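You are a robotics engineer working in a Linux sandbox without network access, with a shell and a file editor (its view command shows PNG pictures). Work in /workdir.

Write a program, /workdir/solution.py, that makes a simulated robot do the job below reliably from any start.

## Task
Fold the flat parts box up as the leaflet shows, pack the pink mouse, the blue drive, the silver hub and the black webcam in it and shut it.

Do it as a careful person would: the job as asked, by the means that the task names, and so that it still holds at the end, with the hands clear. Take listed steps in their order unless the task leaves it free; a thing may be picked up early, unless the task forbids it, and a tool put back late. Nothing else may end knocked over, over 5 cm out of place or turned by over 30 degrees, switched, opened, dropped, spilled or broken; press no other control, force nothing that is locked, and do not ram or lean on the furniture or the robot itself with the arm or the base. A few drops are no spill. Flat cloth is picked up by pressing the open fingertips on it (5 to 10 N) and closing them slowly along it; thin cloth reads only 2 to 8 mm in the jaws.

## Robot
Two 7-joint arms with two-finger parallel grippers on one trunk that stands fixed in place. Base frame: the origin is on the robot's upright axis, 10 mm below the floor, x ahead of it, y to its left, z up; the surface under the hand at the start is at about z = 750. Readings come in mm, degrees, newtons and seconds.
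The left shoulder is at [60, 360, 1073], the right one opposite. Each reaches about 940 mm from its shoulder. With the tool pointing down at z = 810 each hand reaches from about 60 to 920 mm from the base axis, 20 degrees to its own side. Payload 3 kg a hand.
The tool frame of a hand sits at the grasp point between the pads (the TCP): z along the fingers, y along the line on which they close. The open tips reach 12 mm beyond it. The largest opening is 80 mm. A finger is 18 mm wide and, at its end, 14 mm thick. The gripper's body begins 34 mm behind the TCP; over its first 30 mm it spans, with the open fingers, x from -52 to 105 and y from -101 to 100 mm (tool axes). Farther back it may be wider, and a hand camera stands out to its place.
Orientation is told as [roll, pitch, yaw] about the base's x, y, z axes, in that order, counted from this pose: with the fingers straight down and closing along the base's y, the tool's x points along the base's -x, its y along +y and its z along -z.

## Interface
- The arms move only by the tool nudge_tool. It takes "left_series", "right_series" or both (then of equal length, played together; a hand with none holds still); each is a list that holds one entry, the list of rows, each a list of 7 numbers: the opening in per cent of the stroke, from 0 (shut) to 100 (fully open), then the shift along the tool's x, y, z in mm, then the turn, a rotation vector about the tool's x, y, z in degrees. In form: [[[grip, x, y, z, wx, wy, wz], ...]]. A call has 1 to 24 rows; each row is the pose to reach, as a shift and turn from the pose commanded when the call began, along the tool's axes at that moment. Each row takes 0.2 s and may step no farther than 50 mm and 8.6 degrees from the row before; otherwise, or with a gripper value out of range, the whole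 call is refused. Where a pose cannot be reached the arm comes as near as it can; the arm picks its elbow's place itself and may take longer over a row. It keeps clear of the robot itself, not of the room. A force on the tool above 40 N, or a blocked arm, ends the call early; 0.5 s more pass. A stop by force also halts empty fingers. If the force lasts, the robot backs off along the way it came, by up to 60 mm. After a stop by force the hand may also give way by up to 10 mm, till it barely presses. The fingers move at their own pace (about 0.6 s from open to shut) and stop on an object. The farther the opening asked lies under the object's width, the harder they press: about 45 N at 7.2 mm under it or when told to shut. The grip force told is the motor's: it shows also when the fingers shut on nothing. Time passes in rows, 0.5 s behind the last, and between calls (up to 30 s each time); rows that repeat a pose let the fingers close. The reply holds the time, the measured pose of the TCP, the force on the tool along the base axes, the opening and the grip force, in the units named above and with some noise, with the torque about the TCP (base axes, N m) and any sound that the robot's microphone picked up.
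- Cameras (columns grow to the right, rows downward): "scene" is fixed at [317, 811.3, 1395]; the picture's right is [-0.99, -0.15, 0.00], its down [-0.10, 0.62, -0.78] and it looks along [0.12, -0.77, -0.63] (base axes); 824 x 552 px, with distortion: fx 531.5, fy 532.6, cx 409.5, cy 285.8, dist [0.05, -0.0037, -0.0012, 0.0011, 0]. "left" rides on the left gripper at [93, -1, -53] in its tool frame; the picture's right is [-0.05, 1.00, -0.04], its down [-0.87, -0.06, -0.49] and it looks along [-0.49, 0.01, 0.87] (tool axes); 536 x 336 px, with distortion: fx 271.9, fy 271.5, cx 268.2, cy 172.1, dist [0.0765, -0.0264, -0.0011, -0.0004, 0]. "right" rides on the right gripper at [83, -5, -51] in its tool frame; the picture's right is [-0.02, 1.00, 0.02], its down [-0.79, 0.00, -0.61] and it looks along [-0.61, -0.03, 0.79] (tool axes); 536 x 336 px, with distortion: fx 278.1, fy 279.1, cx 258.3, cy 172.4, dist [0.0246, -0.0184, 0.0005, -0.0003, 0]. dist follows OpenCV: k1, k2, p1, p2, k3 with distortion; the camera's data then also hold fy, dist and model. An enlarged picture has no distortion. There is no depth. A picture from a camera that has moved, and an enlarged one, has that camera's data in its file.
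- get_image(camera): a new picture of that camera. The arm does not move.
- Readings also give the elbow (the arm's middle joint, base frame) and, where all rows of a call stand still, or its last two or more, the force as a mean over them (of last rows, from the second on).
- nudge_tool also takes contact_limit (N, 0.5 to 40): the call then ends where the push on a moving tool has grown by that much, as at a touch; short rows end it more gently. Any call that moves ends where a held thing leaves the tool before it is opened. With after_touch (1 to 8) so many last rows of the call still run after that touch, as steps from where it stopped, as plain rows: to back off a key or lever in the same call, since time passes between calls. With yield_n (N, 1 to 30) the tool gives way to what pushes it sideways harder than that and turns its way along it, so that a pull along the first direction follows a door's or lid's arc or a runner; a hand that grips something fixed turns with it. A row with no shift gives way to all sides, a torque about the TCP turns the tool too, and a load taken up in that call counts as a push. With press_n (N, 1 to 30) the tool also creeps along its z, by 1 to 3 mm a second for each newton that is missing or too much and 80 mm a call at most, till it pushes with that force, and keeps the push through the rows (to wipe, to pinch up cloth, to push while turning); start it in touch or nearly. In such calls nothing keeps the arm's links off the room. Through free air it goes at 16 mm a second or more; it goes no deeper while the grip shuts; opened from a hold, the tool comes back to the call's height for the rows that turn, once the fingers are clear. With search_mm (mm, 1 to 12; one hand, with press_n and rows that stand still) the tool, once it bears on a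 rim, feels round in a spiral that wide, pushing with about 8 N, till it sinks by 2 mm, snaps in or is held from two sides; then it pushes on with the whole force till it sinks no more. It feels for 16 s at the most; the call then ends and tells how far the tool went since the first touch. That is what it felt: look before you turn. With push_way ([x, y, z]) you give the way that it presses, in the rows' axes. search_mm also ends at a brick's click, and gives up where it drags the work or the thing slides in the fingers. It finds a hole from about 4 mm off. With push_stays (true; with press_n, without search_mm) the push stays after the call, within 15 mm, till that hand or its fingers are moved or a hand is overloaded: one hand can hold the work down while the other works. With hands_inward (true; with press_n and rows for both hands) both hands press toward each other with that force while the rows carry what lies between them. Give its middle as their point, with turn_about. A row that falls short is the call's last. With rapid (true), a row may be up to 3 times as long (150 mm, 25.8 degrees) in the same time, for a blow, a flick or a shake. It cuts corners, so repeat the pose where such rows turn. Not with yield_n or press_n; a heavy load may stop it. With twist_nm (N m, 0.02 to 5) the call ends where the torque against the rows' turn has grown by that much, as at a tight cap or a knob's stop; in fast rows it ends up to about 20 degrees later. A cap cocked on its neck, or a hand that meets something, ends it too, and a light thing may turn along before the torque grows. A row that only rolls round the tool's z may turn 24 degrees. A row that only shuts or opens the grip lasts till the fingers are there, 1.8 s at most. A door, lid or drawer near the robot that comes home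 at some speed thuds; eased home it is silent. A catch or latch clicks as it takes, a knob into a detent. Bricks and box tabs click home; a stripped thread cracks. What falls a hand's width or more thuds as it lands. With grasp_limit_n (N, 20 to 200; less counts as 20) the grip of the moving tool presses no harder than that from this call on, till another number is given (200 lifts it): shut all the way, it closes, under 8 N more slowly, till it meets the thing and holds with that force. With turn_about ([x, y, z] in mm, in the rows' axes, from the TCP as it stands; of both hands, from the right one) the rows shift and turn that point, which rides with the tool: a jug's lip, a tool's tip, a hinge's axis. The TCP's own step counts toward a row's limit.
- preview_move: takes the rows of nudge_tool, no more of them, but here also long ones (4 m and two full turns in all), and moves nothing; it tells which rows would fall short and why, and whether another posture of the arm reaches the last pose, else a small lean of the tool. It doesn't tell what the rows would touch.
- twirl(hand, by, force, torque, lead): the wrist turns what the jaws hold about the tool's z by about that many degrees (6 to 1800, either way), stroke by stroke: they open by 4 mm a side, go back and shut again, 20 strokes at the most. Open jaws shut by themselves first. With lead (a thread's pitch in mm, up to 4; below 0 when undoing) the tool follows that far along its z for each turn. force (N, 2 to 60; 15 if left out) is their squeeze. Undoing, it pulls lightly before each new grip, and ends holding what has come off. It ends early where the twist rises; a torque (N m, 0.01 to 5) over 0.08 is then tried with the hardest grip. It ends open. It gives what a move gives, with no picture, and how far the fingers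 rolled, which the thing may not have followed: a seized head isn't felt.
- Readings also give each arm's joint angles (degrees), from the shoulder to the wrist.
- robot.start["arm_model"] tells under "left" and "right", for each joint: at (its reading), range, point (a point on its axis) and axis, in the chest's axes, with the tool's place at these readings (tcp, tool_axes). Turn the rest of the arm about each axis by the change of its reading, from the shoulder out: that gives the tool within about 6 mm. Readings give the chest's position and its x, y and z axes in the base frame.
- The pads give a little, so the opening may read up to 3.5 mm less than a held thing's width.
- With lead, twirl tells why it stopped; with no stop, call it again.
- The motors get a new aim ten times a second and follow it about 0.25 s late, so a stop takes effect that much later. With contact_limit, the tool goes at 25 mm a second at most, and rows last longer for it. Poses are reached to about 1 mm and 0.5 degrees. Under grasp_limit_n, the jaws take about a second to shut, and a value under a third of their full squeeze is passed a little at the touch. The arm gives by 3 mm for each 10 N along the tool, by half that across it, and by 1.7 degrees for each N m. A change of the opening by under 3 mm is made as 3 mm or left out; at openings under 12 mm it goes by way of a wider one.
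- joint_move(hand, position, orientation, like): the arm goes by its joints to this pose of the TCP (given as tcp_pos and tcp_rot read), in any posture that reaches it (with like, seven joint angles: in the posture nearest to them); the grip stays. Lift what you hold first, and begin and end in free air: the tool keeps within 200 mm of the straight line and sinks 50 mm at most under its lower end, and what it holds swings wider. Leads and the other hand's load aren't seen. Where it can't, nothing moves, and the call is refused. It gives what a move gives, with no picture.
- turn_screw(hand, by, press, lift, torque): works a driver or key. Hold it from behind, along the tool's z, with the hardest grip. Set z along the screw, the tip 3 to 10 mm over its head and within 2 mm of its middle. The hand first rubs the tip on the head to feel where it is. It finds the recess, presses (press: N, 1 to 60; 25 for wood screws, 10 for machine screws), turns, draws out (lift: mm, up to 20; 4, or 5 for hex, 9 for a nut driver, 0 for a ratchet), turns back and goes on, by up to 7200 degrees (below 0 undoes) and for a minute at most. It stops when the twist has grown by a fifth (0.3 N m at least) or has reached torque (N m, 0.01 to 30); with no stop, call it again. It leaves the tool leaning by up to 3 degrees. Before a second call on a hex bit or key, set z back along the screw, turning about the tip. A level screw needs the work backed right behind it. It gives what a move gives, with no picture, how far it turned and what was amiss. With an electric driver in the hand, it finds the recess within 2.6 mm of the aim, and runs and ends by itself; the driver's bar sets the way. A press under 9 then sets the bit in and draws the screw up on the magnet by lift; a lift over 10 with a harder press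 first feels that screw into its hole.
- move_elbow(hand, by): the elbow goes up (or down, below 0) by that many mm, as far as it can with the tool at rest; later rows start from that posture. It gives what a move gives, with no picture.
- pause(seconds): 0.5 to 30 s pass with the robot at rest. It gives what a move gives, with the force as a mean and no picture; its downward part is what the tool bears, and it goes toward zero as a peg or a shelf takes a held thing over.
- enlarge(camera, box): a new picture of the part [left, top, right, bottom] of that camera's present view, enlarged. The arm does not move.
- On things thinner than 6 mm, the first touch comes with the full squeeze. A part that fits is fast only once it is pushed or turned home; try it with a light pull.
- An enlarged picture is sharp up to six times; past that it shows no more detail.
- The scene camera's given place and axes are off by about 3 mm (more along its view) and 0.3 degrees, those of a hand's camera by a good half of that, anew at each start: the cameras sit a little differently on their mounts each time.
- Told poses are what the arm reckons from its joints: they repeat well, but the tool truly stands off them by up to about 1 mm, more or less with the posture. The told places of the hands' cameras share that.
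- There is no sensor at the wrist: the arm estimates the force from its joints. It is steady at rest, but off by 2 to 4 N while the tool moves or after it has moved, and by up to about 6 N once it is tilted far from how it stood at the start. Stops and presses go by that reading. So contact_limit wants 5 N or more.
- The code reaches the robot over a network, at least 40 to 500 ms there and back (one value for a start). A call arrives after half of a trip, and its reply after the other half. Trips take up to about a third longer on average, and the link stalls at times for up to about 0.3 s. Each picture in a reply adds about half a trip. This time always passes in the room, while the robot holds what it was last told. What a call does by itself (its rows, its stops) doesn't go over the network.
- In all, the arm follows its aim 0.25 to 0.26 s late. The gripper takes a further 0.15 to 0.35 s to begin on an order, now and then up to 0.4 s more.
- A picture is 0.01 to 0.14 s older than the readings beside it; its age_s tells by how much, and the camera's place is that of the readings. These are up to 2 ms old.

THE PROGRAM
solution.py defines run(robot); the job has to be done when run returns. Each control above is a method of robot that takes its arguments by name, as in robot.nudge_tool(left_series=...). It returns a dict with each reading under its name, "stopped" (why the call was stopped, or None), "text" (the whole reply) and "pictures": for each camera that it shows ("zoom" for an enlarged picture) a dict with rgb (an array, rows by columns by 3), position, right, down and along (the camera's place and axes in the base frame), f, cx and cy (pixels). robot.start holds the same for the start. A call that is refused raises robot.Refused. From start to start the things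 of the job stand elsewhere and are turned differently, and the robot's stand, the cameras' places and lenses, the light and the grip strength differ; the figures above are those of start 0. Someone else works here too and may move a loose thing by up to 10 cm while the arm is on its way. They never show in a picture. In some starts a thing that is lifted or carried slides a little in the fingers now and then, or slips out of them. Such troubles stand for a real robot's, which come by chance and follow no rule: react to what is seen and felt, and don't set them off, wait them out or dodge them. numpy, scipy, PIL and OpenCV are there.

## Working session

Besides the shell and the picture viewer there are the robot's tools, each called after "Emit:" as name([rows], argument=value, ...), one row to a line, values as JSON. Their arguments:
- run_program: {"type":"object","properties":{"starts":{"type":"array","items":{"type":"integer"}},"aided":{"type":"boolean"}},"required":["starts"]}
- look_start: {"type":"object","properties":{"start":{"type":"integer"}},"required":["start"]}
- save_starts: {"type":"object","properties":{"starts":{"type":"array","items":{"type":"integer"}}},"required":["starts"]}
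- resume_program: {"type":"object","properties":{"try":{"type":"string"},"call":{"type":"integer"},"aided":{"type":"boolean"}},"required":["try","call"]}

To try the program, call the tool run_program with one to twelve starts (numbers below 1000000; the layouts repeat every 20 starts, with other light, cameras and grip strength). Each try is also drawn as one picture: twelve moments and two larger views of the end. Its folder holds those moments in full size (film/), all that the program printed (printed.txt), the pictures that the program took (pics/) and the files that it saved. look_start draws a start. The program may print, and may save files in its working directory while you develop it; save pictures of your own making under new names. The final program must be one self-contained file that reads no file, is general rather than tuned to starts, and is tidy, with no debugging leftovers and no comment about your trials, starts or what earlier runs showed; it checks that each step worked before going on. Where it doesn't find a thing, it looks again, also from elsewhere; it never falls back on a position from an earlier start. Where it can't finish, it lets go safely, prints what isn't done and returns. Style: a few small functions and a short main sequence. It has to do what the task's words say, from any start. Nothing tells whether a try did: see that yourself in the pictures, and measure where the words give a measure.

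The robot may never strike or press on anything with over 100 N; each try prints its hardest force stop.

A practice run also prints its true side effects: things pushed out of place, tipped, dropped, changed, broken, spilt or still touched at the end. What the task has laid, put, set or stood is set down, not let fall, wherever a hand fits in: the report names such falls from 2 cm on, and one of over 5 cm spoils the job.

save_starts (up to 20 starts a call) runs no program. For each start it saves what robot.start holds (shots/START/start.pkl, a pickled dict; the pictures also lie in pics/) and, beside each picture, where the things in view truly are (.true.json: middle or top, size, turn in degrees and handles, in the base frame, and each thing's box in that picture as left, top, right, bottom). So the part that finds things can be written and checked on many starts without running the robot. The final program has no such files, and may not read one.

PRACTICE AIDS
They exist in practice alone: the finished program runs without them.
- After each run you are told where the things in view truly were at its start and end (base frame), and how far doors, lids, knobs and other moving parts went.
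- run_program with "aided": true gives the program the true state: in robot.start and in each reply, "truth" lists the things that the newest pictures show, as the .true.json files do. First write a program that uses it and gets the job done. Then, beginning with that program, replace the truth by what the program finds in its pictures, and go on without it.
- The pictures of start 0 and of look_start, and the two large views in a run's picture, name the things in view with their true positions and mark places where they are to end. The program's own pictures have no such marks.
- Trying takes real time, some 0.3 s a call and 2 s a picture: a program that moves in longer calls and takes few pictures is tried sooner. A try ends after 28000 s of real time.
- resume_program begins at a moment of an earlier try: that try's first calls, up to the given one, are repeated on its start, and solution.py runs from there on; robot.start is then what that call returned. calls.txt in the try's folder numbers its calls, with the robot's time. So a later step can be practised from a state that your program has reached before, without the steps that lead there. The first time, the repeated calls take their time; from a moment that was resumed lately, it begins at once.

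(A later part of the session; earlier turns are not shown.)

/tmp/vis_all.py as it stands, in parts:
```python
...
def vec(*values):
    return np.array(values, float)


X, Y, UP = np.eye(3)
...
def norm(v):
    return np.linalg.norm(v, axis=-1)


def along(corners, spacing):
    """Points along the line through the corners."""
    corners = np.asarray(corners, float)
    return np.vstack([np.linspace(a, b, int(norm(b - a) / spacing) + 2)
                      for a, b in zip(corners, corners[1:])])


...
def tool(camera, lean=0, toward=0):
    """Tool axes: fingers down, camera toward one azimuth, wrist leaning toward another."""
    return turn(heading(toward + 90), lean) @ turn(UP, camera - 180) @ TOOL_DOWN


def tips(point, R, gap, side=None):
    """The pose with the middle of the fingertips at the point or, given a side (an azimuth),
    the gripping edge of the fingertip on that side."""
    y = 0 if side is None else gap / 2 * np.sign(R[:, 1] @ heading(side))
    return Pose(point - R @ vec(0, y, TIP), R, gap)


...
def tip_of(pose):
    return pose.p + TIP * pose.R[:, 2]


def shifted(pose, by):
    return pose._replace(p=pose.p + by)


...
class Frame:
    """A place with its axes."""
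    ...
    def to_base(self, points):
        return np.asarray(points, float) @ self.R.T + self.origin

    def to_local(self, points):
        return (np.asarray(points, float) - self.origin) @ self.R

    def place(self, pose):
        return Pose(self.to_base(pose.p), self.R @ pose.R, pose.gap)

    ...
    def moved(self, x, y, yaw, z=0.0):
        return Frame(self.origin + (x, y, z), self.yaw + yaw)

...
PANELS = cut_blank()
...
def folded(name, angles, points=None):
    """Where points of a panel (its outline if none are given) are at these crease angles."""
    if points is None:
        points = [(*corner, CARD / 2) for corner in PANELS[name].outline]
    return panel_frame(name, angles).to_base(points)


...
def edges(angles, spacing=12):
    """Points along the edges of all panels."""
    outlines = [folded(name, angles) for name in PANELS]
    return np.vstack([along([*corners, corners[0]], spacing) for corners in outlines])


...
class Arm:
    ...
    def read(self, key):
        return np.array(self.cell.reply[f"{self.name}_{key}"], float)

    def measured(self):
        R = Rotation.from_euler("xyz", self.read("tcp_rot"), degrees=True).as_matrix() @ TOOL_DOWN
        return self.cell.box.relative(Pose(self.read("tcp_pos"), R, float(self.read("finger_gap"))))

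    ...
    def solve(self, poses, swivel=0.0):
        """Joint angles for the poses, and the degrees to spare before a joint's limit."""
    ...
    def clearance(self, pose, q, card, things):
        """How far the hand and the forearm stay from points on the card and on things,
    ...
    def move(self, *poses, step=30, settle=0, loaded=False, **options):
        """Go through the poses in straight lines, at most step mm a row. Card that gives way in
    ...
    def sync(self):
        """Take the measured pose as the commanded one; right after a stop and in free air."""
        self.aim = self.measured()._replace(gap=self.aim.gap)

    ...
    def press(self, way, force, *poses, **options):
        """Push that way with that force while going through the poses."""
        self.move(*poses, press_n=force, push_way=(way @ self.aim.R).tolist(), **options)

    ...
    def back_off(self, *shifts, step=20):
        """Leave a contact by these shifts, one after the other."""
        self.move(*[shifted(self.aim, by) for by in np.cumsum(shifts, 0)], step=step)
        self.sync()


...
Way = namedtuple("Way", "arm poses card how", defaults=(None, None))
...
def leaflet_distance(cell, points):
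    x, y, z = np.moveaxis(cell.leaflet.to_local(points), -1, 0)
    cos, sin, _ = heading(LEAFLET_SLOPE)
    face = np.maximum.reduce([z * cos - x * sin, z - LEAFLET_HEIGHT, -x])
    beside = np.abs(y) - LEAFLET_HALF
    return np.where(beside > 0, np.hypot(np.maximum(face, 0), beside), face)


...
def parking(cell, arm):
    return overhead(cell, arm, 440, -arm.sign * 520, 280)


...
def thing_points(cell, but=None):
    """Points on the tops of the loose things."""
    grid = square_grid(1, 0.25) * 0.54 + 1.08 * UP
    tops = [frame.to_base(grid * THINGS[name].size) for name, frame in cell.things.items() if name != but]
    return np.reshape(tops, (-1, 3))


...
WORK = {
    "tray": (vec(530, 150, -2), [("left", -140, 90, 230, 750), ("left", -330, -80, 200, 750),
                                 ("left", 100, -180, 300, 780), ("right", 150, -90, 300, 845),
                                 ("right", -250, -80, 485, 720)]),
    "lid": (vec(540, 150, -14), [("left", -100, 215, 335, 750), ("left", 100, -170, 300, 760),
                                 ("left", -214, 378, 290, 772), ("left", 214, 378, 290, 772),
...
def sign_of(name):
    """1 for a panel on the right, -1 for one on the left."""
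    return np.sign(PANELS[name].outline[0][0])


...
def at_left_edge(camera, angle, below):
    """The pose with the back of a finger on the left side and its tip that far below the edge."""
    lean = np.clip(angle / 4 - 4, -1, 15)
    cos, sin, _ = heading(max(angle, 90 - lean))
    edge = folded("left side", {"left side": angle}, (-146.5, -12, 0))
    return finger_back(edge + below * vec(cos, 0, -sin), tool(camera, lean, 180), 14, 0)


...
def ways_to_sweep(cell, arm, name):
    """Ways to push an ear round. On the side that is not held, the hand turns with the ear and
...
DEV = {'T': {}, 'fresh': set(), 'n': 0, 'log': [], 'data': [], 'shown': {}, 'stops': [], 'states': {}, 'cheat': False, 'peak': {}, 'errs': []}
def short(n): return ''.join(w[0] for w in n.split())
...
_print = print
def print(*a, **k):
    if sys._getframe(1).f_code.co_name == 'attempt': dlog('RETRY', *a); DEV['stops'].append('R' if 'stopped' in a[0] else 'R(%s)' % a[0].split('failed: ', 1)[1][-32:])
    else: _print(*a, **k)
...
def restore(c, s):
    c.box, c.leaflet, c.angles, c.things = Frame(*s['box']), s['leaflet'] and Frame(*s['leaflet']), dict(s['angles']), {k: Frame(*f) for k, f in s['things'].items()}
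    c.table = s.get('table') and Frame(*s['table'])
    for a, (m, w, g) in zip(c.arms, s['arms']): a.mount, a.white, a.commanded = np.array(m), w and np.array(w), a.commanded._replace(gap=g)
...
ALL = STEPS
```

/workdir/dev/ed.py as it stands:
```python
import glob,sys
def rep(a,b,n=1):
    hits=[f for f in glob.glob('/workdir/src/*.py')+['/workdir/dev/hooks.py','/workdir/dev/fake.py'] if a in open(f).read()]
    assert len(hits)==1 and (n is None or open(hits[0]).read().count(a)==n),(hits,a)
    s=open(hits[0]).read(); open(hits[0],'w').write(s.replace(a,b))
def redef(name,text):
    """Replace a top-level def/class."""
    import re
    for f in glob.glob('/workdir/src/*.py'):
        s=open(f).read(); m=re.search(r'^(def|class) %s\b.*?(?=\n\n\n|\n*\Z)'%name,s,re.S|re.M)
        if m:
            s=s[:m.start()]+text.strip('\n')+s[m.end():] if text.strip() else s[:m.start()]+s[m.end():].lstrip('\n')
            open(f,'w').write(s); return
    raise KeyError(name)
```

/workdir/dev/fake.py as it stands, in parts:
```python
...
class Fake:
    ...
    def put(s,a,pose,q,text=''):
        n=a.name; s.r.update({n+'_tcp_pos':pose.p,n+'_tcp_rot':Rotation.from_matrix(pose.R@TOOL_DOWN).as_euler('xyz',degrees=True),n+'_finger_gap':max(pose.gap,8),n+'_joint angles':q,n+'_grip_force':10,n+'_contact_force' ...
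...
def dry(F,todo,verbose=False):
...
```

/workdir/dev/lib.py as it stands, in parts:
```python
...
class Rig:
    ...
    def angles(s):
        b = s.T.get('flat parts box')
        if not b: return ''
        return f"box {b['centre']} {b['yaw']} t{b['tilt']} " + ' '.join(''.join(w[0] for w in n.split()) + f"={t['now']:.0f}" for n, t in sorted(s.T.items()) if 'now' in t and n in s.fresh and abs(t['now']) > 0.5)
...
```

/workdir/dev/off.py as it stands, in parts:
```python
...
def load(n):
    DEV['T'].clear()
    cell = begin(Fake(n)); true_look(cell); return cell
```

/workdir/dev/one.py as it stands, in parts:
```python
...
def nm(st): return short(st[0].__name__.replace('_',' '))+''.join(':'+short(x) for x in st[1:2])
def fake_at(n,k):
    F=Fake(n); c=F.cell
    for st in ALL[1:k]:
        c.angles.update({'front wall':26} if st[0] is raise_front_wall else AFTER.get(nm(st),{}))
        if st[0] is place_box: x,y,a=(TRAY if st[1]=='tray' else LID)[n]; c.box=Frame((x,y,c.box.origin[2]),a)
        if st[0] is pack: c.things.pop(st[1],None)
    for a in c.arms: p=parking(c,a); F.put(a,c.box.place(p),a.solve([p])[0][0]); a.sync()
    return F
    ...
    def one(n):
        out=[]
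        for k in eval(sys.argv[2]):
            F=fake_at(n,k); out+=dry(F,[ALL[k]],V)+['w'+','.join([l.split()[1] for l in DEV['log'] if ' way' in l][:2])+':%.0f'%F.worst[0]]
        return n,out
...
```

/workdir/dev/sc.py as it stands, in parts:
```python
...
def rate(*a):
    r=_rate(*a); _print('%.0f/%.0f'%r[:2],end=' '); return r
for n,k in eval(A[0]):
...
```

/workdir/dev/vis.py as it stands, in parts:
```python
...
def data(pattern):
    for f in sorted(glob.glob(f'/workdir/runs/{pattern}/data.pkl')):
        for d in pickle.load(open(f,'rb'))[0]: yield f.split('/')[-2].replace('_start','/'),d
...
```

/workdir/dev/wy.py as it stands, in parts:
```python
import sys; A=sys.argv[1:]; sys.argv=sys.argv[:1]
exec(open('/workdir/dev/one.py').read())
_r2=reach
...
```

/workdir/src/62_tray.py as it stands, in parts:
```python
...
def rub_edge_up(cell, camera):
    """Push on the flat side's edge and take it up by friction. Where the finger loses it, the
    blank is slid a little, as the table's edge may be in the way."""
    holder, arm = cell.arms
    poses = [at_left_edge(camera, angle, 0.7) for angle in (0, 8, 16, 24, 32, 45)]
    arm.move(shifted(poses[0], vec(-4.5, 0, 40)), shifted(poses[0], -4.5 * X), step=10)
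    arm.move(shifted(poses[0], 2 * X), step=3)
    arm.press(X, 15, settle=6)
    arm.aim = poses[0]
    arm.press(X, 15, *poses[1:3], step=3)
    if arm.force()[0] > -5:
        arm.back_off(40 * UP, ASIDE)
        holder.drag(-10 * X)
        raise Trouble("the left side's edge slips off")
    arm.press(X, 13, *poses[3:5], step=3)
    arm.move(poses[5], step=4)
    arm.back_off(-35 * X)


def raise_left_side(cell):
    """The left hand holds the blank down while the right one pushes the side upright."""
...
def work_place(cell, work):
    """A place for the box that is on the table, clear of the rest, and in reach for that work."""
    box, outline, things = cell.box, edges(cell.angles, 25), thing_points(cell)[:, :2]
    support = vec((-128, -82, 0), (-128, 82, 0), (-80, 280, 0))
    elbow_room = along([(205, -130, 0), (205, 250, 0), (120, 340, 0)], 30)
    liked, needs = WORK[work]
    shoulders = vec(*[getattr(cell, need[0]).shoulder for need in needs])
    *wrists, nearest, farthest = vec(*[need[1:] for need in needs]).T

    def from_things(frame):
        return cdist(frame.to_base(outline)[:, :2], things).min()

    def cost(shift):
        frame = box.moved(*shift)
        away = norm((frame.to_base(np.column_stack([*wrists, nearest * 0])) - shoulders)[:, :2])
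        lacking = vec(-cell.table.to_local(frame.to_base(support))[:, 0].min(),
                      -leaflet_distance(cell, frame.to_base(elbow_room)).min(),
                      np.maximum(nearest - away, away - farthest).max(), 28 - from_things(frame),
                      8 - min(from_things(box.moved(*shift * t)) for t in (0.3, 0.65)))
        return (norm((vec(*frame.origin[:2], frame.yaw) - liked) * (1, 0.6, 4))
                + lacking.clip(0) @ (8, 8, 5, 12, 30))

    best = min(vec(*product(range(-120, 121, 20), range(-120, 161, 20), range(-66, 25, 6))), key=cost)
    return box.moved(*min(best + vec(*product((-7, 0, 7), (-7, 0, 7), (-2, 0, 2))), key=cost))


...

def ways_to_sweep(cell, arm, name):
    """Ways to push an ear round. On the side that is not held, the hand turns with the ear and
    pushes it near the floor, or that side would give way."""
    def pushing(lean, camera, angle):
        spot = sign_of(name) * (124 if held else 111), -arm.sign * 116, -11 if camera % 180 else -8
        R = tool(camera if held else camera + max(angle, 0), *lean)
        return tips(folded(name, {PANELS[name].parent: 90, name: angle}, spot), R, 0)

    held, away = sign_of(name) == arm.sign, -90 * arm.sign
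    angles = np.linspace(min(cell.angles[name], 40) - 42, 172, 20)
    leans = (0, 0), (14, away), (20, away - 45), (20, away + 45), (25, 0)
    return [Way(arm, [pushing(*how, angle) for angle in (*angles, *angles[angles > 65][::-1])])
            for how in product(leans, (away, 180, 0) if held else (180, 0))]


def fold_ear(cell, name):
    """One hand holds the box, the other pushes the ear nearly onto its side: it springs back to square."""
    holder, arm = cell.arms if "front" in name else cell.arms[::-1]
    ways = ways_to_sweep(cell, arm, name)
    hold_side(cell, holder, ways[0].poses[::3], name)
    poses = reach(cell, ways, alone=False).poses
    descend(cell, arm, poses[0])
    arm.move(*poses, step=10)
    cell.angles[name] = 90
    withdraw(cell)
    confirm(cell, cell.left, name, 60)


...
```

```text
truly, at the start (base frame, mm): flat parts box middle [391.0, 219.0, 740.0], turned 3.0 degrees; pink mouse middle [449.0, -101.0, 755.0], turned -125.0 degrees; flat parts box inside top [391.0, 221.0, 741.0], turned 3.0 degrees; blue drive middle [458.0, -7.0, 747.0], turned -22.0 degrees; silver hub middle [618.0, -48.0, 747.0], turned -4.0 degrees; black webcam middle [589.0, 109.0, 752.0], turned 20.0 degrees; flat parts box inner wall middle [398.0, 64.0, 740.0], turned to 0.0 degrees (shut 90.0, open 0.0); flat parts box wall top middle [397.0, 89.0, 740.0], turned to -0.0 degrees (shut 90.0, open 0.0); flat parts box right front ear middle [520.0, 118.0, 740.0], turned to -0.0 degrees (shut 90.0, open 0.0); flat parts box front wall middle [396.0, 115.0, 740.0], turned to -0.0 degrees (shut 90.0, open 0.0); flat parts box back wall middle [386.0, 323.0, 740.0], turned to -0.0 degrees (shut 90.0, open 0.0); flat parts box lid middle [381.0, 422.0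, 740.0], turned to 0.0 degrees (shut 90.0, open 0.0); flat parts box right back ear middle [510.0, 328.0, 740.0], turned to 0.0 degrees (shut 90.0, open 0.0); flat parts box left back ear middle [262.0, 317.0, 740.0], turned to 0.0 degrees (shut 90.0, open 0.0); flat parts box right lid wing middle [495.0, 430.0, 740.0], turned to 0.0 degrees (shut 90.0, open 0.0); flat parts box right side middle [515.0, 225.0, 740.0], turned to 0.0 degrees (shut 90.0, open 0.0)
truly, at the end (base frame, mm): flat parts box inside top [416.0, 357.0, 741.0], turned -3.0 degrees; flat parts box back wall middle [420.0, 438.0, 763.0], turned to 87.4 degrees (shut 90.0, open 0.0); flat parts box right back ear middle [496.0, 430.0, 762.0], turned to 89.4 degrees (shut 90.0, open 0.0); flat parts box lid middle [416.0, 363.0, 782.0], turned to 95.1 degrees (shut 90.0, open 0.0); flat parts box left back ear middle [344.0, 438.0, 762.0], turned to 89.4 degrees (shut 90.0, open 0.0); flat parts box right lid wing middle [512.0, 356.0, 764.0], turned to 94.6 degrees (shut 90.0, open 0.0); flat parts box right side middle [517.0, 351.0, 763.0], turned to 90.1 degrees (shut 90.0, open 0.0); flat parts box left lid wing middle [320.0, 365.0, 764.0], turned to 91.6 degrees (shut 90.0, open 0.0); flat parts box left side middle [315.0, 360.0, 763.0], turned to 90.4 degrees (shut 90.0, open 0.0); flat parts box wall top middle [412.0, 277.0, 785.0], turned to 87.3 degrees (shut 90.0, open 0.0); flat parts box lid flap middle [413.0, 285.0, 760.0], turned to 84.5 degrees (shut 90.0, open 0.0); flat parts box inner wall middle [412.0, 281.0, 763.0], turned to 91.9 degrees (shut 90.0, open 0.0); flat parts box front wall middle [412.0, 274.0, 763.0], turned to 89.4 degrees (shut 90.0, open 0.0); box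 leaflet middle [767.0, 303.0, 871.0], turned -76.0 degrees
truly, parts that move: flat parts box inner wall turns from 90 (shut) to 0 (open) degrees: 0 at the start, 0 to 107.8 on the way, 91.9 at the end; flat parts box wall top turns from 90 (shut) to 0 (open) degrees: -0 at the start, -0 to 98.4 on the way, 87.3 at the end; flat parts box right front ear turns from 90 (shut) to 0 (open) degrees: -0 at the start, -76.5 to 136.3 on the way, 89.6 at the end; flat parts box front wall turns from 90 (shut) to 0 (open) degrees: -0 at the start, -0.3 to 90.7 on the way, 89.4 at the end; flat parts box back wall turns from 90 (shut) to 0 (open) degrees: -0 at the start, -1.5 to 90.6 on the way, 87.4 at the end; flat parts box lid turns from 90 (shut) to 0 (open) degrees: 0 at the start, -2.2 to 95.2 on the way, 95.1 at the end; flat parts box right back ear turns from 90 (shut) to 0 (open) degrees: 0 at the start, -77.1 to 163.9 on the way, 89.4 at the end; flat parts box left back ear turns from 90 (shut) to 0 (open) degrees: 0 at the start, -71.7 to 138.8 on the way, 89.4 at the end
@28 raise_left_s ls=67 e1,1!,1,0,1,1 #48 rub_edge_ 40 N  R R(the left side springs back) 
@241 fold_ear lbe lbe=87 ls=90 e2,0,2,1 #257 descend touch R #284 descend touch R 
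@759 shut bw=87 f=84 l=95 e0,shut87+92/1.00 
@820 end

start 134: the program ran to its end; ended at 1769 s after 879 calls; force stops 1, the hardest at 40 N; side effects: none; picture: runs/125_start134/film.png
truly, at the start (base frame, mm): flat parts box middle [458.0, 160.0, 745.0], turned -8.0 degrees; pink mouse middle [379.0, -285.0, 759.0], turned -151.0 degrees; flat parts box inside top [459.0, 162.0, 746.0], turned -8.0 degrees; blue drive middle [465.0, -179.0, 752.0], turned 73.0 degrees; silver hub middle [340.0, -162.0, 752.0], turned 83.0 degrees; black webcam middle [654.0, -156.0, 756.0], turned 142.0 degrees; box leaflet middle [772.0, 241.0, 876.0], turned -85.0 degrees; flat parts box right side middle [581.0, 143.0, 745.0], turned to 0.0 degrees (shut 90.0, open 0.0); flat parts box right back ear middle [596.0, 246.0, 745.0], turned to 0.0 degrees (shut 90.0, open 0.0); flat parts box right front ear middle [566.0, 37.0, 745.0], turned to -0.0 degrees (shut 90.0, open 0.0); flat parts box back wall middle [473.0, 264.0, 745.0], turned to -0.0 degrees (shut 90.0, open 0.0); flat parts box front wall middle [444.0, 57.0, 745.0], turned to -0.0 degrees (shut 90.0, open 0.0); flat parts box right lid wing middle [600.0, 349.0, 745.0], turned to 0.0 degrees (shut 90.0, open 0.0); flat parts box wall top middle [440.0, 31.0, 745.0], turned to -0.0 degrees (shut 90.0, open 0.0); flat parts box inner wall middle [437.0, 6.0, 745.0], turned to 0.0 degrees (shut 90.0, open 0.0); flat parts box lid middle [487.0, 362.0, 745.0], turned to 0.0 degrees (shut 90.0, open 0.0)
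truly, at the end (base frame, mm): flat parts box inside top [438.0, 303.0, 746.0], turned -6.0 degrees; flat parts box back wall middle [446.0, 383.0, 768.0], turned to 87.4 degrees (shut 90.0, open 0.0); flat parts box lid middle [438.0, 308.0, 787.0], turned to 95.1 degrees (shut 90.0, open 0.0); flat parts box left lid wing middle [343.0, 316.0, 769.0], turned to 94.0 degrees (shut 90.0, open 0.0); flat parts box left side middle [337.0, 312.0, 768.0], turned to 90.3 degrees (shut 90.0, open 0.0); flat parts box right side middle [538.0, 291.0, 768.0], turned to 90.3 degrees (shut 90.0, open 0.0); flat parts box wall top middle [429.0, 223.0, 790.0], turned to 85.0 degrees (shut 90.0, open 0.0); flat parts box lid flap middle [430.0, 231.0, 765.0], turned to 84.4 degrees (shut 90.0, open 0.0); flat parts box inner wall middle [430.0, 227.0, 768.0], turned to 94.2 degrees (shut 90.0, open 0.0); flat parts box front wall middle [429.0, 220.0, 768.0], turned to 89.4 degrees (shut 90.0, open 0.0)
truly, parts that move: flat parts box right side turns from 90 (shut) to 0 (open) degrees: 0 at the start, 0 to 161.7 on the way, 90.3 at the end; flat parts box right back ear turns from 90 (shut) to 0 (open) degrees: 0 at the start, -76 to 164.4 on the way, 89.4 at the end; flat parts box right front ear turns from 90 (shut) to 0 (open) degrees: -0 at the start, -75.7 to 136.5 on the way, 89.6 at the end; flat parts box back wall turns from 90 (shut) to 0 (open) degrees: -0 at the start, -1.4 to 90.6 on the way, 87.4 at the end; flat parts box front wall turns from 90 (shut) to 0 (open) degrees: -0 at the start, -0.3 to 90.7 on the way, 89.4 at the end; flat parts box right lid wing turns from 90 (shut) to 0 (open) degrees: 0 at the start, 0 to 169.8 on the way, 93.4 at the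 end; flat parts box wall top turns from 90 (shut) to 0 (open) degrees: -0 at the start, -0 to 98.1 on the way, 85 at the end; flat parts box inner wall turns from 90 (shut) to 0 (open) degrees: 0 at the start, 0 to 109.9 on the way, 94.2 at the end
@36 raise_left_s ls=63 e0,1!,0,2 #55 rub_edge_ 40 N  R 
@254 fold_ear lfe lfe=91 ls=86 e1,1,2,0,1lfe+8 #270 descend touch R #306 descend touch R #344 descend touch R 
@743 pack bd ebd(1,-1,1),1,pm(-3,0,-88),bd>20(-2,1,1),bd(1,-0,1),1,pm(-3,0,-85),bd(3,-5,3) #753 carry slip R(blue drive is not in the fingers) 
@819 shut bw=87 f=84 lbe=89 l=95 e1,shut87+92/1.00 
@879 end
```

```bash
cd /workdir; grep -h "sound" runs/12[345]_*/log.txt | sort | uniq -c | sort -rn | head; for a in "130 222" "130 252" "132 257" "134 270" "121 46" "121 252" "128 249"; do set -- $a; dev/lg 125 $1 $(($2-1)) $(($2+1)) | head -3; done; dev/lg 125 138 27 66 | grep -v descend
```

```text
#221 descend r -140,-78,55 ln20 F-1,3,-0 g0.0:23N  
#222 descend r -140,-78,17 ln20 F0,2,0 g0.0:22N  lfe=-23 ls=79
   !! stopped in row 6 (right hand): the force on the tool changed by as much as was asked
#251 descend r -141,-77,55 ln20 F-1,3,0 g0.0:22N  
#252 descend r -140,-77,17 ln20 F0,3,0 g0.0:23N  lfe=-20
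   !! stopped in row 6 (right hand): the force on the tool changed by as much as was asked
#256 descend l -141,75,55 ln25 F-1,-4,-1 g0.0:26N  
#257 descend l -140,75,27 ln25 F-1,-3,-1 g0.0:26N  lbe=-32
   !! stopped in row 4 (left hand): the force on the tool changed by as much as was asked
#269 descend r -140,-80,55 ln20 F-1,-2,3 g0.0:30N  
#270 descend r -141,-80,16 ln20 F-0,1,2 g0.0:29N  lfe=-21 ls=78
   !! stopped in row 6 (right hand): the force on the tool changed by as much as was asked
#45 descend l 50,12,56 ln25 F0,0,-0 g79.9:0N  
#46 descend l 50,12,7 ln25 F0,1,2 g79.9:0N  
   !! stopped in row 7 (left hand): the force on the tool changed by as much as was asked
#251 descend r -140,-78,55 ln20 F-1,-2,0 g0.0:31N  
#252 descend r -141,-78,17 ln20 F-3,-1,1 g0.0:31N  box+0,+2,+0.7 lfe=-22 ls=78
   !! stopped in row 6 (right hand): the force on the tool changed by as much as was asked
#248 descend l -141,80,55 ln20 F1,-1,3 g0.0:29N  
#249 descend l -141,79,24 ln20 F-1,1,3 g0.0:30N  lbe=-31
   !! stopped in row 4 (left hand): the force on the tool changed by as much as was asked
```

```bash
cd /workdir && grep -l -i "click" runs/*/log.txt runs/*/printed.txt runs/*/calls.txt 2>/dev/null | head -5; for f in runs/124_* runs/125_*; do echo -n "${f:5} "; awk '/^=====/{p=($2=="fold_ear"); if(p) printf " | %s", $3} p&&/way .* of 1[05]/{printf " %s",$2} p&&/RETRY/{printf "R"}' $f/log.txt; echo; done; grep -n "=====\|RETRY" runs/125_start138/log.txt | head -4; sed -n '/===== raise_left/,/RETRY/p' runs/125_start138/log.txt | grep -v descend | cut -c1-140
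```

```text
124_start101  | lfe 0 | rfe 3 | lbe 6 | rbe 1
124_start105  | lfe 0 | rfe 3 | lbe 6 | rbe 1
124_start106  | lfe 0 | rfe 3 | lbe 6 | rbe 1
124_start108  | lfe 0 | rfe 6 | lbe 6 | rbe 7R 7
124_start109  | lfe 0 | rfe 6 | lbe 6 | rbe 7
124_start110  | lfe 0 | rfe 3 | lbe 6 | rbe 1
124_start111  | lfe 0 | rfe 3 | lbe 6 | rbe 1
124_start113  | lfe 0 | rfe 3 | lbe 6 | rbe 7
124_start115  | lfe 0 | rfe 3 | lbe 6 | rbe 1
124_start116  | lfe 0 | rfe 3 | lbe 6 | rbe 1
124_start118  | lfe 0 | rfeRRRR
124_start119  | lfe 0 | rfe 6 | lbe 6 | rbe 1
125_start120  | lbe 6 | lfe 0 | rfe 6 | rbe 1
125_start121  | lbe 6 | lfe 6R 2 | rfe 3 | rbe 1
125_start122  | lbe 6 | lfe 6 | rfe 3 | rbe 1
125_start123  | lbe 6 | lfe 0 | rfe 3 | rbe 1
125_start124  | lbe 3 | lfe 0 | rfe 6 | rbe 1
125_start127  | lbe 6 | lfe 6 | rfe 6 | rbe 7
125_start128  | lbe 6R 6 | lfe 0 | rfe 6 | rbe 7
125_start130  | lbe 6 | lfe 6R 6R 6R 6 | rfe 3 | rbe 1
125_start132  | lbe 12R 12R 6 | lfe 0 | rfe 6 | rbe 6
125_start133  | lbe 6 | lfe 0 | rfe 3 | rbe 1
125_start134  | lbe 6 | lfe 6R 6R 6R 2 | rfe 6 | rbe 7
125_start138  | lbe 12 | lfe 0 | rfe 6 | rbe 1
1:===== survey
31:===== raise_left_s
70:RETRY raise left side failed: the left side springs back
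105:===== place_box t
===== raise_left_s
#28 stand_by r -94,-805,280 ln0 F-0,0,0 g79.9:0N  
#29 reach l 50,12,230 ln0 F-0,-0,0 g40.0:0N  
   way 0 of 12
#31 views_ove l 50,12,110 ln0 F1,-0,0 g79.9:0N  
#32 LOOK True {'ls': 0} 
#37 hold_down l 50,12,5 ln15 F-8,2,21 g79.9:0N  
#38 reach r -214,-122,130 ln0 F-1,0,-0 g79.9:0N oF-7,2,20 
#39 reach r -210,-52,110 ln0 F-1,-0,-0 g79.9:0N oF-6,0,21 
   way 0 of 2
#44 rub_edge_ r -171,-12,1 ln1 F-1,0,2 g13.8:0N oF-6,2,22 box+2,-0,-0.2
#45 rub_edge_ r -166,-12,1 ln1 F-4,1,4 g13.5:0N oF-5,1,21 box+2,-0,-0.2
#46 rub_edge_ r -162,-12,1 ln1 F-13,-4,4 g11.9:0N oF-0,1,22 box+5,+1,-0.2
#47 rub_edge_ r -158,-12,8 ln1 F-12,-2,-3 g11.9:0N oF5,0,21 box+8,+1,-0.2 ls=10
#48 rub_edge_ r -151,-13,20 ln4 F-11,-3,-0 g12.2:0N oF5,1,23 box+11,+0,-0.2 ls=27
#49 rub_edge_ r -144,-12,28 ln7 F-12,-3,3 g12.2:0N oF5,2,23 box+11,+0,-0.2 ls=42
#50 rub_edge_ r -174,-12,29 ln8 F-1,1,0 g13.8:0N oF6,0,20 box+11,+0,-0.2 ls=16
#51 raise_lef r -180,-12,3 ln0 F-2,-1,0 g13.8:0N oF5,1,21 box+11,+0,-0.2
#52 raise_lef r -105,-12,29 ln15 F-2,1,-2 g13.8:0N oF5,1,22 box+10,+0,-0.2
#53 raise_lef r -95,-12,22 ln15 F-2,1,-1 g13.8:0N oF4,1,22 box+10,+0,+0.8
#54 raise_lef r -174,-52,23 ln15 F-2,1,0 g13.8:0N oF5,1,21 box+10,+0,+0.8
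#55 let_go r -175,-52,23 ln15 F-1,0,-0 g44.0:0N oF4,0,22 box+10,+0,+0.8
#56 rise r -175,-52,110 ln15 F-1,2,-1 g44.0:0N oF4,0,22 box+10,+0,+0.8
#57 rise l 49,12,99 ln15 F-0,-0,-2 g79.9:0N  box+8,+1,-0.2
#58 stand_by r -106,-217,220 ln10 F-1,1,-2 g44.0:0N  box+8,+1,-0.2
#59 stand_by r -93,-805,280 ln0 F-0,1,-1 g44.0:0N  box+8,+1,-0.2
#60 rise l 49,12,110 ln15 F1,-1,-1 g79.9:0N  box+8,+1,-0.2
#61 reach l -110,0,230 ln0 F1,-0,1 g79.9:0N  box+8,+1,-0.2
   way 0 of 4
#63 views_ove l -110,-0,110 ln0 F1,-0,0 g79.9:0N  box+8,+1,-0.2
#64 LOOK True {'ls': 18} 
RETRY raise left side failed: the left side springs back
```

```bash
cd /workdir && export OMP_NUM_THREADS=1 && cat > dev/rsc.py <<'E'
"""rsc.py "[(run,start,call,step)]": way scores from a saved state"""
import sys; A=sys.argv[1:]; sys.argv=sys.argv[:1]
exec(open('/workdir/dev/one.py').read())
_rate=rate
def rate(*a):
    r=_rate(*a); _print('%.0f/%.0f'%r[:2],end=' '); return r
for r,s,n,k in eval(A[0]):
    F=Fake(s%20); c=F.cell; restore(c,pickle.load(open(f'/workdir/runs/{r:03d}_start{s}/data.pkl','rb'))[1][n])
    for a in c.arms: p=parking(c,a); F.put(a,c.box.place(p),a.solve([p])[0][0]); a.sync()
    _print(s,nm(ALL[k]),c.box.origin,round(c.box.yaw),{short(k):round(v) for k,v in c.angles.items() if v}); _print(dry(F,[ALL[k]],int(A[1]) if A[1:] else 0),[l.strip() for l in DEV['log'] if ' way' in l])
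E
python3 dev/rsc.py "[(125,121,236,7),(125,130,206,7),(125,134,254,7),(124,110,178,7),(125,132,241,6),(125,124,413,15)]" 4
```

```text
121 fe:lfe [533.3 166.2 734.9] -2 {'rs': 91, 'rbe': -40, 'rfe': -39, 'ls': 90, 'lbe': 90, 'lfe': -34}
25/0 19/0 25/0 19/0 10/0 -inf/0 -1/0 -inf/0 -inf/0 -inf/0 12/0 -inf/0 -inf/0 -inf/0 20/0 20/0 20/0 20/0 [] ['way 0 of 4', 'way 0 of 10', 'way 0 of 4']
130 fe:lfe [524.2 221.6 747.8] -1 {'rs': 92, 'rbe': -36, 'rfe': -35, 'ls': 90, 'lbe': 90, 'lfe': -34}
25/0 21/0 25/0 21/0 10/0 -inf/0 -0/0 -inf/0 -inf/0 -inf/0 13/0 -inf/0 -inf/0 -inf/0 20/0 20/0 20/0 20/0 [] ['way 0 of 4', 'way 0 of 10', 'way 0 of 4']
134 fe:lfe [468.1 189.3 743.5] 3 {'rs': 91, 'rbe': -38, 'rfe': -37, 'ls': 89, 'lbe': 90, 'lfe': -32}
25/0 19/0 25/0 19/0 10/0 -inf/0 -4/0 -inf/0 -inf/0 -inf/0 14/0 -inf/0 -inf/0 -inf/0 20/0 20/0 20/0 20/0 [] ['way 0 of 4', 'way 0 of 10', 'way 0 of 4']
110 fe:lfe [532.1 225.2 747.7] 0 {'rs': 91, 'rbe': -36, 'rfe': -37, 'ls': 94, 'lbe': -35, 'lfe': -35}
25/0 21/0 25/0 21/0 10/0 -inf/0 -inf/0 -inf/0 -inf/0 -inf/0 5/0 -inf/0 -inf/0 -inf/0 20/0 20/0 20/0 20/0 [] ['way 0 of 4', 'way 0 of 10', 'way 0 of 4']
132 fe:lbe [448.3 294.2 738.6] 12 {'rs': 90, 'rbe': -37, 'rfe': -37, 'ls': 91, 'lbe': -33, 'lfe': -30}
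25/0 6/30 -inf/0 -inf/0 -inf/0 -inf/0 -inf/0 -inf/0 -inf/0 -inf/0 -13/55 -inf/0 -inf/0 -inf/0 -inf/0 -inf/0 -0/0 -inf/0 -inf/0 -6/0 -6/0 -inf/0 -inf/0 [] ['way 0 of 4', 'way 12 of 15', 'way 0 of 4']
124 bp:rw [623.4 128.2 738.9] -2 {'f': 90, 'fw': 90, 'wt': 90, 'iw': 90, 'bw': 28, 'rs': 90, 'rbe': 90, 'rfe': 90, 'ls': 90, 'lbe': 90, 'lfe': 90}
20/0 20/0 -inf/0 -inf/0 -inf/0 -inf/0 bp:rw/bend_pa!room
  why l j4@0:-90 rm@11:144 ot@6:121 cd@14:9 | j4@0:-90 rm@11:144 ot@6:124 cd@14:9 | j4@0:-90 rm@11:144 ot@11:125 cd@14:9 dq54 th99
  why l j4@0:-90 rm@9:103 ot@9:103 cd@15:8 | j4@0:-90 rm@9:103 ot@9:103 cd@15:8 | j4@0:-90 rm@9:103 ot@9:103 cd@15:8 dq349 th99
  why l j4@0:-90 rm@3:151 ot@11:128 cd@9:3 | j4@0:-90 rm@3:151 ot@11:128 cd@9:3 | j4@0:-90 rm@3:151 ot@11:128 cd@9:3 dq18 th99
  why l j4@0:-90 rm@3:97 ot@3:97 cd@15:-2 | j4@0:-90 rm@3:97 ot@3:97 cd@15:-2 | j4@0:-90 rm@3:97 ot@3:97 cd@15:-2 dq349 th99
['bp:rw/bend_pa!room'] ['way 0 of 2']
```

```bash
cd /workdir && export OMP_NUM_THREADS=1 && cat > /tmp/a.py <<'E'
import sys; sys.argv=sys.argv[:1]
exec(open('/workdir/dev/one.py').read())
for k in (6,7,8,9):
    F=fake_at(1,k); c=F.cell; name=ALL[k][1]; arm=c.right if 'front' in name else c.left
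    P=edges(c.angles,3); P=P[P[:,2]>8]
    for dx,dy in ((0,0),(10,0),(10,8),(14,10)):
        out=[]
        for w in ways_to_sweep(c,arm,name):
            p=shifted(w.poses[0],vec(dx*sign_of(name),dy*arm.sign,0)); q=arm.solve([p])[0]
            out.append(min(arm.clearance(shifted(p,UP*h),q[0],np.zeros((0,3)),P) for h in (0,8,16,24,32)))
        _print(short(name),dx,dy,np.round(out))
E
python3 /tmp/a.py; cat dev/wy.py
```

```text
lbe 0 0 [10. 12. 12.  5.  7.  7. -1.  1.  1. 13. 13. 13. -2.  1.  1.]
lbe 10 0 [17. 20. 20. 12. 15. 15.  6.  9.  9. 19. 21. 21.  5.  8.  8.]
lbe 10 8 [21. 23. 23. 17. 18. 18. 10. 11. 11. 23. 24. 24.  5. 11. 12.]
lbe 14 10 [23. 27. 27. 19. 21. 21.  9. 11. 11. 28. 28. 28.  3.  9. 12.]
lfe 0 0 [ 8.  8.  4.  4. 10. 10. -3. -3. -3. -3.]
lfe 10 0 [14. 14.  8.  8. 16. 16.  1.  1. -1. -0.]
lfe 10 8 [14. 14.  6.  6. 14. 14. -1. -1. -1. -0.]
lfe 14 10 [16. 16.  8.  8. 16. 16. -2. -2. -3. -0.]
rfe 0 0 [11. 12. 12.  6.  6.  6. -1. -0. -0. 13. 11. 11. 20. 18. 18.]
rfe 10 0 [17. 19. 19. 12. 14. 14.  6.  8.  8. 20. 20. 20. 28. 26. 26.]
rfe 10 8 [21. 23. 23. 17. 18. 18. 10. 11. 11. 24. 23. 23. 33. 31. 31.]
rfe 14 10 [23. 27. 27. 19. 19. 19.  9. 10. 10. 28. 27. 27. 37. 35. 35.]
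rbe 0 0 [ 8.  8.  4.  4. 10. 10. -2. -2. 18. 18.]
rbe 10 0 [15. 15. 10. 10. 18. 18.  1.  1. 26. 26.]
rbe 10 8 [15. 15.  8.  8. 17. 17. -1. -1. 31. 31.]
rbe 14 10 [18. 17. 10. 10. 18. 18.  0.  0. 35. 35.]
import sys; A=sys.argv[1:]; sys.argv=sys.argv[:1]
exec(open('/workdir/dev/one.py').read())
_r2=reach
def reach(cell, ways, alone=True, touching=None, helper=()):
    if len(ways)==int(A[1]):
        DEV['log']=[]; why(cell,[ways[i] for i in eval(A[2])],alone,touching); _print(*DEV['log'],sep='\n')
    return _r2(cell,ways,alone,touching,helper)
for n,k in eval(A[0]):
    F=fake_at(n,k); _print(n,nm(ALL[k])); _print(dry(F,[ALL[k]],0))
```

```bash
cd /workdir && export OMP_NUM_THREADS=1 && python3 - <<'E'
exec(open('dev/ed.py').read())
redef('ways_to_sweep','''def ways_to_sweep(cell, arm, name):
    """Ways to push an ear round. On the side that is not held, the hand turns with the ear and
    pushes it near the floor, or that side would give way."""
    def pushing(lean, toward, camera, angle):
        spot = sign_of(name) * (124 if held else 111), -arm.sign * 116, -11 if camera % 180 else -8
        R = tool(camera, lean, toward) if held else tool(camera + max(angle, 0), 0.72 * lean, toward)
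        return tips(folded(name, {PANELS[name].parent: 90, name: angle}, spot), R, 0)

    held, away = sign_of(name) == arm.sign, -90 * arm.sign
    angles = np.linspace(min(cell.angles[name], 40) - 42, 172, 20)
    leans = (0, 0), (14, away), (20, away - 45), (20, away + 45), (25, 0)
    for lean, camera in product(leans, (away, 180, 0) if held else (180, 0)):
        first, *rest = [pushing(*lean, camera, angle) for angle in (*angles, *angles[angles > 65][::-1])]
        yield Way(arm, [shifted(first, 8 * sign_of(name) * X), *rest])''')
rep('''    ways = ways_to_sweep(cell, arm, name)
''','''    ways = list(ways_to_sweep(cell, arm, name))
''')
rep('''    arm.press(X, 13, *poses[3:5], step=3)
    arm.move(poses[5], step=4)
    arm.back_off(-35 * X)
''','''    arm.press(X, 13, *poses[3:5], step=3)
    arm.move(poses[5], step=4)
    slid = (arm.measured().p - poses[5].p) * X
    cell.box = Frame(cell.box.to_base(slid), cell.box.yaw)
    arm.back_off(-35 * X)
''')
E
grep -h -B1 "rub_edge_.* ln8 " runs/125_*/log.txt | grep ln7 | cut -c1-100; cat > /tmp/a.py <<'E'
import sys; sys.argv=sys.argv[:1]
exec(open('/workdir/dev/one.py').read())
_print(tip_of(at_left_edge(-90,45,0.7)))
for n in range(20):
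  out=[]
  for k,work in ((3,'tray'),(14,'lid')):
    F=fake_at(n,k); c=F.cell; frame=c.box; liked,needs=WORK[work]
    sup=c.table.to_local(frame.to_base(vec((-128, -82, 0), (-128, 82, 0), (-80, 280, 0))))[:,0]
    aw=[norm((frame.to_base(vec(x,y,0))-getattr(c,a).shoulder)[:2]) for a,x,y,*_ in needs]
    th=cdist(frame.to_base(edges(c.angles,25))[:,:2],thing_points(c)[:,:2]).min()
    lf=leaflet_distance(c,frame.to_base(along([(205, -130, 0), (205, 250, 0), (120, 340, 0)], 30))).min()
    out.append('%s sup%s reach%s th%.0f lf%.0f'%(work,np.int32(sup),np.int32([min(a-lo,hi-a,99) for a,(*_,lo,hi) in zip(aw,needs)]),th,lf))
  _print(n,*out)
E
python3 /tmp/a.py | sed 's/\[ */[/g; s/  */ /g'
```

```text
#49 rub_edge_ r -144,-12,28 ln7 F-12,-3,3 g12.2:0N oF5,2,23 box+11,+0,-0.2 ls=42
[-154.1 -12. 29. ]
0 tray sup[79 93 158] reach[44 0 99 99 60] th148 lf2 lid sup[87 135 239] reach[66 99 99 16 99] th224 lf3
1 tray sup[32 9 29] reach[99 99 94 99 10] th78 lf44 lid sup[26 26 74] reach[86 88 99 2 99] th179 lf5
2 tray sup[19 0 23] reach[99 99 63 99 7] th57 lf62 lid sup[21 1 24] reach[88 44 74 10 99] th144 lf61
3 tray sup[96 67 80] reach[99 99 90 98 6] th125 lf44 lid sup[89 83 125] reach[84 84 99 4 99] th225 lf50
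4 tray sup[5 7 59] reach[99 83 56 -1 79] th34 lf7 lid sup[23 -7 2] reach[99 -17 83 -15 54] th33 lf2
5 tray sup[30 16 47] reach[99 57 99 70 58] th31 lf112 lid sup[33 41 100] reach[87 87 99 0 99] th65 lf109
6 tray sup[20 11 48] reach[99 42 99 71 72] th28 lf62 lid sup[19 28 86] reach[82 91 99 6 99] th64 lf57
7 tray sup[62 67 122] reach[60 76 99 99 10] th64 lf0 lid sup[36 65 147] reach[10 99 79 73 79] th206 lf1
8 tray sup[108 93 124] reach[99 99 99 99 -5] th93 lf3 lid sup[96 99 150] reach[47 99 70 41 99] th214 lf-0
9 tray sup[43 26 53] reach[5 34 99 58 47] th28 lf2 lid sup[9 38 119] reach[0 99 93 84 71] th148 lf2
10 tray sup[32 44 105] reach[86 57 99 63 52] th30 lf71 lid sup[33 79 179] reach[82 89 99 6 99] th37 lf8
11 tray sup[28 25 69] reach[99 59 99 64 60] th34 lf0 lid sup[4 18 83] reach[49 93 55 44 99] th55 lf1
12 tray sup[93 85 122] reach[-2 15 99 17 75] th38 lf-3 lid sup[43 80 172] reach[5 99 99 85 11] th172 lf3
13 tray sup[39 76 167] reach[99 66 99 69 53] th35 lf6 lid sup[4 58 168] reach[49 99 61 42 99] th74 lf5
14 tray sup[78 73 114] reach[40 74 99 99 5] th137 lf-0 lid sup[44 61 130] reach[0 99 92 84 51] th338 lf3
15 tray sup[8 5 50] reach[99 70 99 44 72] th30 lf17 lid sup[1 4 56] reach[69 67 64 26 93] th60 lf14
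16 tray sup[26 74 178] reach[92 56 99 85 45] th29 lf5 lid sup[5 58 168] reach[26 99 25 69 99] th69 lf3
17 tray sup[87 81 122] reach[99 99 93 99 7] th117 lf42 lid sup[83 100 169] reach[86 86 99 2 99] th202 lf47
18 tray sup[73 73 121] reach[9 11 99 2 88] th29 lf4 lid sup[39 89 196] reach[1 99 71 82 79] th69 lf1
19 tray sup[69 72 123] reach[87 19 99 47 89] th31 lf3 lid sup[51 65 130] reach[27 99 33 66 99] th30 lf3
```

```bash
cd /workdir && export OMP_NUM_THREADS=1 && python3 - <<'E'
exec(open('dev/ed.py').read())
rep('support = vec((-128, -82, 0), (-128, 82, 0), (-80, 280, 0))','support = vec((-112, -82, 0), (-112, 82, 0), (-50, 280, 0))')
rep('''        lacking = vec(-cell.table.to_local(frame.to_base(support))[:, 0].min(),
                      -leaflet_distance(cell, frame.to_base(elbow_room)).min(),
''','''        from_edge = cell.table.to_local(frame.to_base(support))[:, 0].min()
        lacking = vec(-from_edge, 16 - from_edge, -leaflet_distance(cell, frame.to_base(elbow_room)).min(),
''')
rep('@ (8, 8, 5, 12, 30))','@ (8, 2, 8, 5, 12, 30))')
E
cat > dev/pert.py <<'E'
"""pert.py "[layouts]" : dry runs with the box off its planned place"""
exec(open('/workdir/dev/fake.py').read())
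def one(a):
    n,d=a; F=Fake(n); c=F.cell; out=[]
    for st in ALL[1:]:
        out+=dry(F,[st],0)
        if st[0] is place_box: out.append('(%.0f %.0f %.0f)'%(*c.box.origin[:2],c.box.yaw)); c.box=c.box.moved(*d)
    return n,d,out
import multiprocessing as mp
for n,d,o in mp.get_context('fork').Pool(2).imap(one,list(product(eval(sys.argv[1]),[(9,8,-2),(9,-8,2),(-9,-8,-2),(9,8,2),(-9,8,2)]))):
    if len(o)>2 or d==(9,8,-2): _print(n,d,*o,flush=True)
E
timeout 570 python3 dev/pert.py "[4,12,18,9,14,8,0,2]"
```

```text
4 (9, 8, -2) (637 220 -12) (613 121 -0) bp:rw/bend_pa!room
4 (-9, -8, -2) (637 220 -12) (615 119 -0) p:bw/pack!box
4 (9, 8, 2) (637 220 -12) fe:rfe/fold_ea!room (613 121 -0)
12 (9, 8, -2) (440 312 13) rrs/raise_r-9 (402 360 -3)
12 (-9, -8, -2) (440 312 13) fe:lbe/confirm!room (398 357 -5)
12 (-9, 8, 2) (440 312 13) fe:lbe/confirm!room (391 353 -9)
18 (9, 8, -2) (464 316 11) (453 257 -7)
18 (9, 8, 2) (464 316 11) fe:rfe/fold_ea!room (453 257 -7)
9 (9, 8, -2) (456 242 9) fe:rbe/fold_ea!room (425 270 -11)
9 (9, -8, 2) (456 242 9) rfw/raise_f-11 (432 307 -9)
9 (-9, -8, -2) (456 242 9) fe:lbe/fold_ea!room (427 267 -11)
14 (9, 8, -2) (460 200 4) (429 321 -10)
14 (9, -8, 2) (460 200 4) fe:lbe/descend-13 (436 305 -6)
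14 (-9, 8, 2) (460 200 4) fe:lbe/descend-12 (438 301 -4)
8 (9, 8, -2) (512 161 -2) rfw/raise_f-9 (501 149 -10)
0 (9, 8, -2) (466 223 -5) (475 184 -17)
2 (9, 8, -2) (558 134 -7) (554 109 -9)
```

```bash
cd /workdir && export OMP_NUM_THREADS=1 && cat > dev/creep.py <<'E'
import pickle,glob,numpy as np,sys
for f in sorted(glob.glob(f'/workdir/runs/{sys.argv[1]}_*/data.pkl')):
    S=pickle.load(open(f,'rb'))[1]; ks=sorted(S); out=[]
    for i,j in ((3,4),(3,6),(3,8),(3,11),(14,15),(14,17),(14,20),(14,24)):
        if j>=len(ks): continue
        a,b=S[ks[i]]['box'],S[ks[j]]['box']; d=np.array(b[0])-a[0]; out.append('%d:(%.0f,%.0f,%.0f)'%(j,*d[:2],b[1]-a[1]))
    print(f.split('start')[1][:3],*out)
E
python3 dev/creep.py 125
```

```text
120 4:(1,-2,-0) 6:(3,-2,-0) 8:(1,-3,-0) 11:(3,-7,-1) 15:(9,8,-2) 17:(8,8,-1) 20:(4,10,-1) 24:(3,5,-1)
121 4:(2,2,0) 6:(3,2,1) 8:(6,2,1) 11:(10,-3,1) 15:(2,1,-1) 17:(2,-0,-1) 20:(0,0,-0) 24:(1,-2,0)
122 4:(1,-4,0) 6:(1,-2,0) 8:(2,-3,1) 11:(8,-10,2) 15:(1,3,-0) 17:(1,2,1) 20:(-2,3,0) 24:(-1,1,1)
123 4:(0,-3,1) 6:(0,1,2) 8:(1,1,3) 11:(7,-3,3) 15:(-1,2,-0) 17:(-1,3,1) 20:(-5,6,2) 24:(-12,1,0)
124 4:(2,-2,-0) 6:(4,-3,-0) 8:(5,-4,-1) 11:(8,-9,-1) 15:(1,11,-1)
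127 4:(1,-3,-0) 6:(8,-4,0) 8:(12,-4,0) 11:(4,-4,0) 15:(1,2,-1) 17:(2,-1,-1) 20:(-4,-2,-1) 24:(-3,-4,-1)
128 4:(1,-2,-1) 6:(1,-3,-1) 8:(4,-4,-2) 11:(-7,-2,-3) 15:(2,2,-0) 17:(1,-1,-1) 20:(-3,-1,-1) 24:(-2,-3,-1)
130 4:(0,-2,0) 6:(-1,-1,0) 8:(7,-4,1) 11:(10,-8,1) 15:(3,3,-1) 17:(2,2,-1) 20:(1,3,-1) 24:(1,-0,-1)
132 4:(2,-2,0) 6:(2,-2,-0) 8:(23,8,-3) 11:(19,8,-3) 15:(2,3,-1) 17:(3,1,-0) 20:(-1,-0,-1) 24:(2,-2,-0)
133 4:(0,-1,0) 6:(1,-2,-0) 8:(1,-2,-0) 11:(7,-5,-1) 15:(2,3,-0) 17:(1,1,-1) 20:(-2,2,-1) 24:(-2,-1,-1)
134 4:(2,-4,-0) 6:(2,-4,-0) 8:(8,-5,1) 11:(1,-7,2) 15:(2,2,-1) 17:(3,1,-0) 20:(1,3,-1) 24:(3,1,-0)
138 4:(-0,-1,0) 6:(-1,1,0) 8:(-2,0,1) 11:(0,-3,0) 15:(2,2,-0) 17:(1,1,-0) 20:(-2,2,-1) 24:(-1,-1,-0)
```

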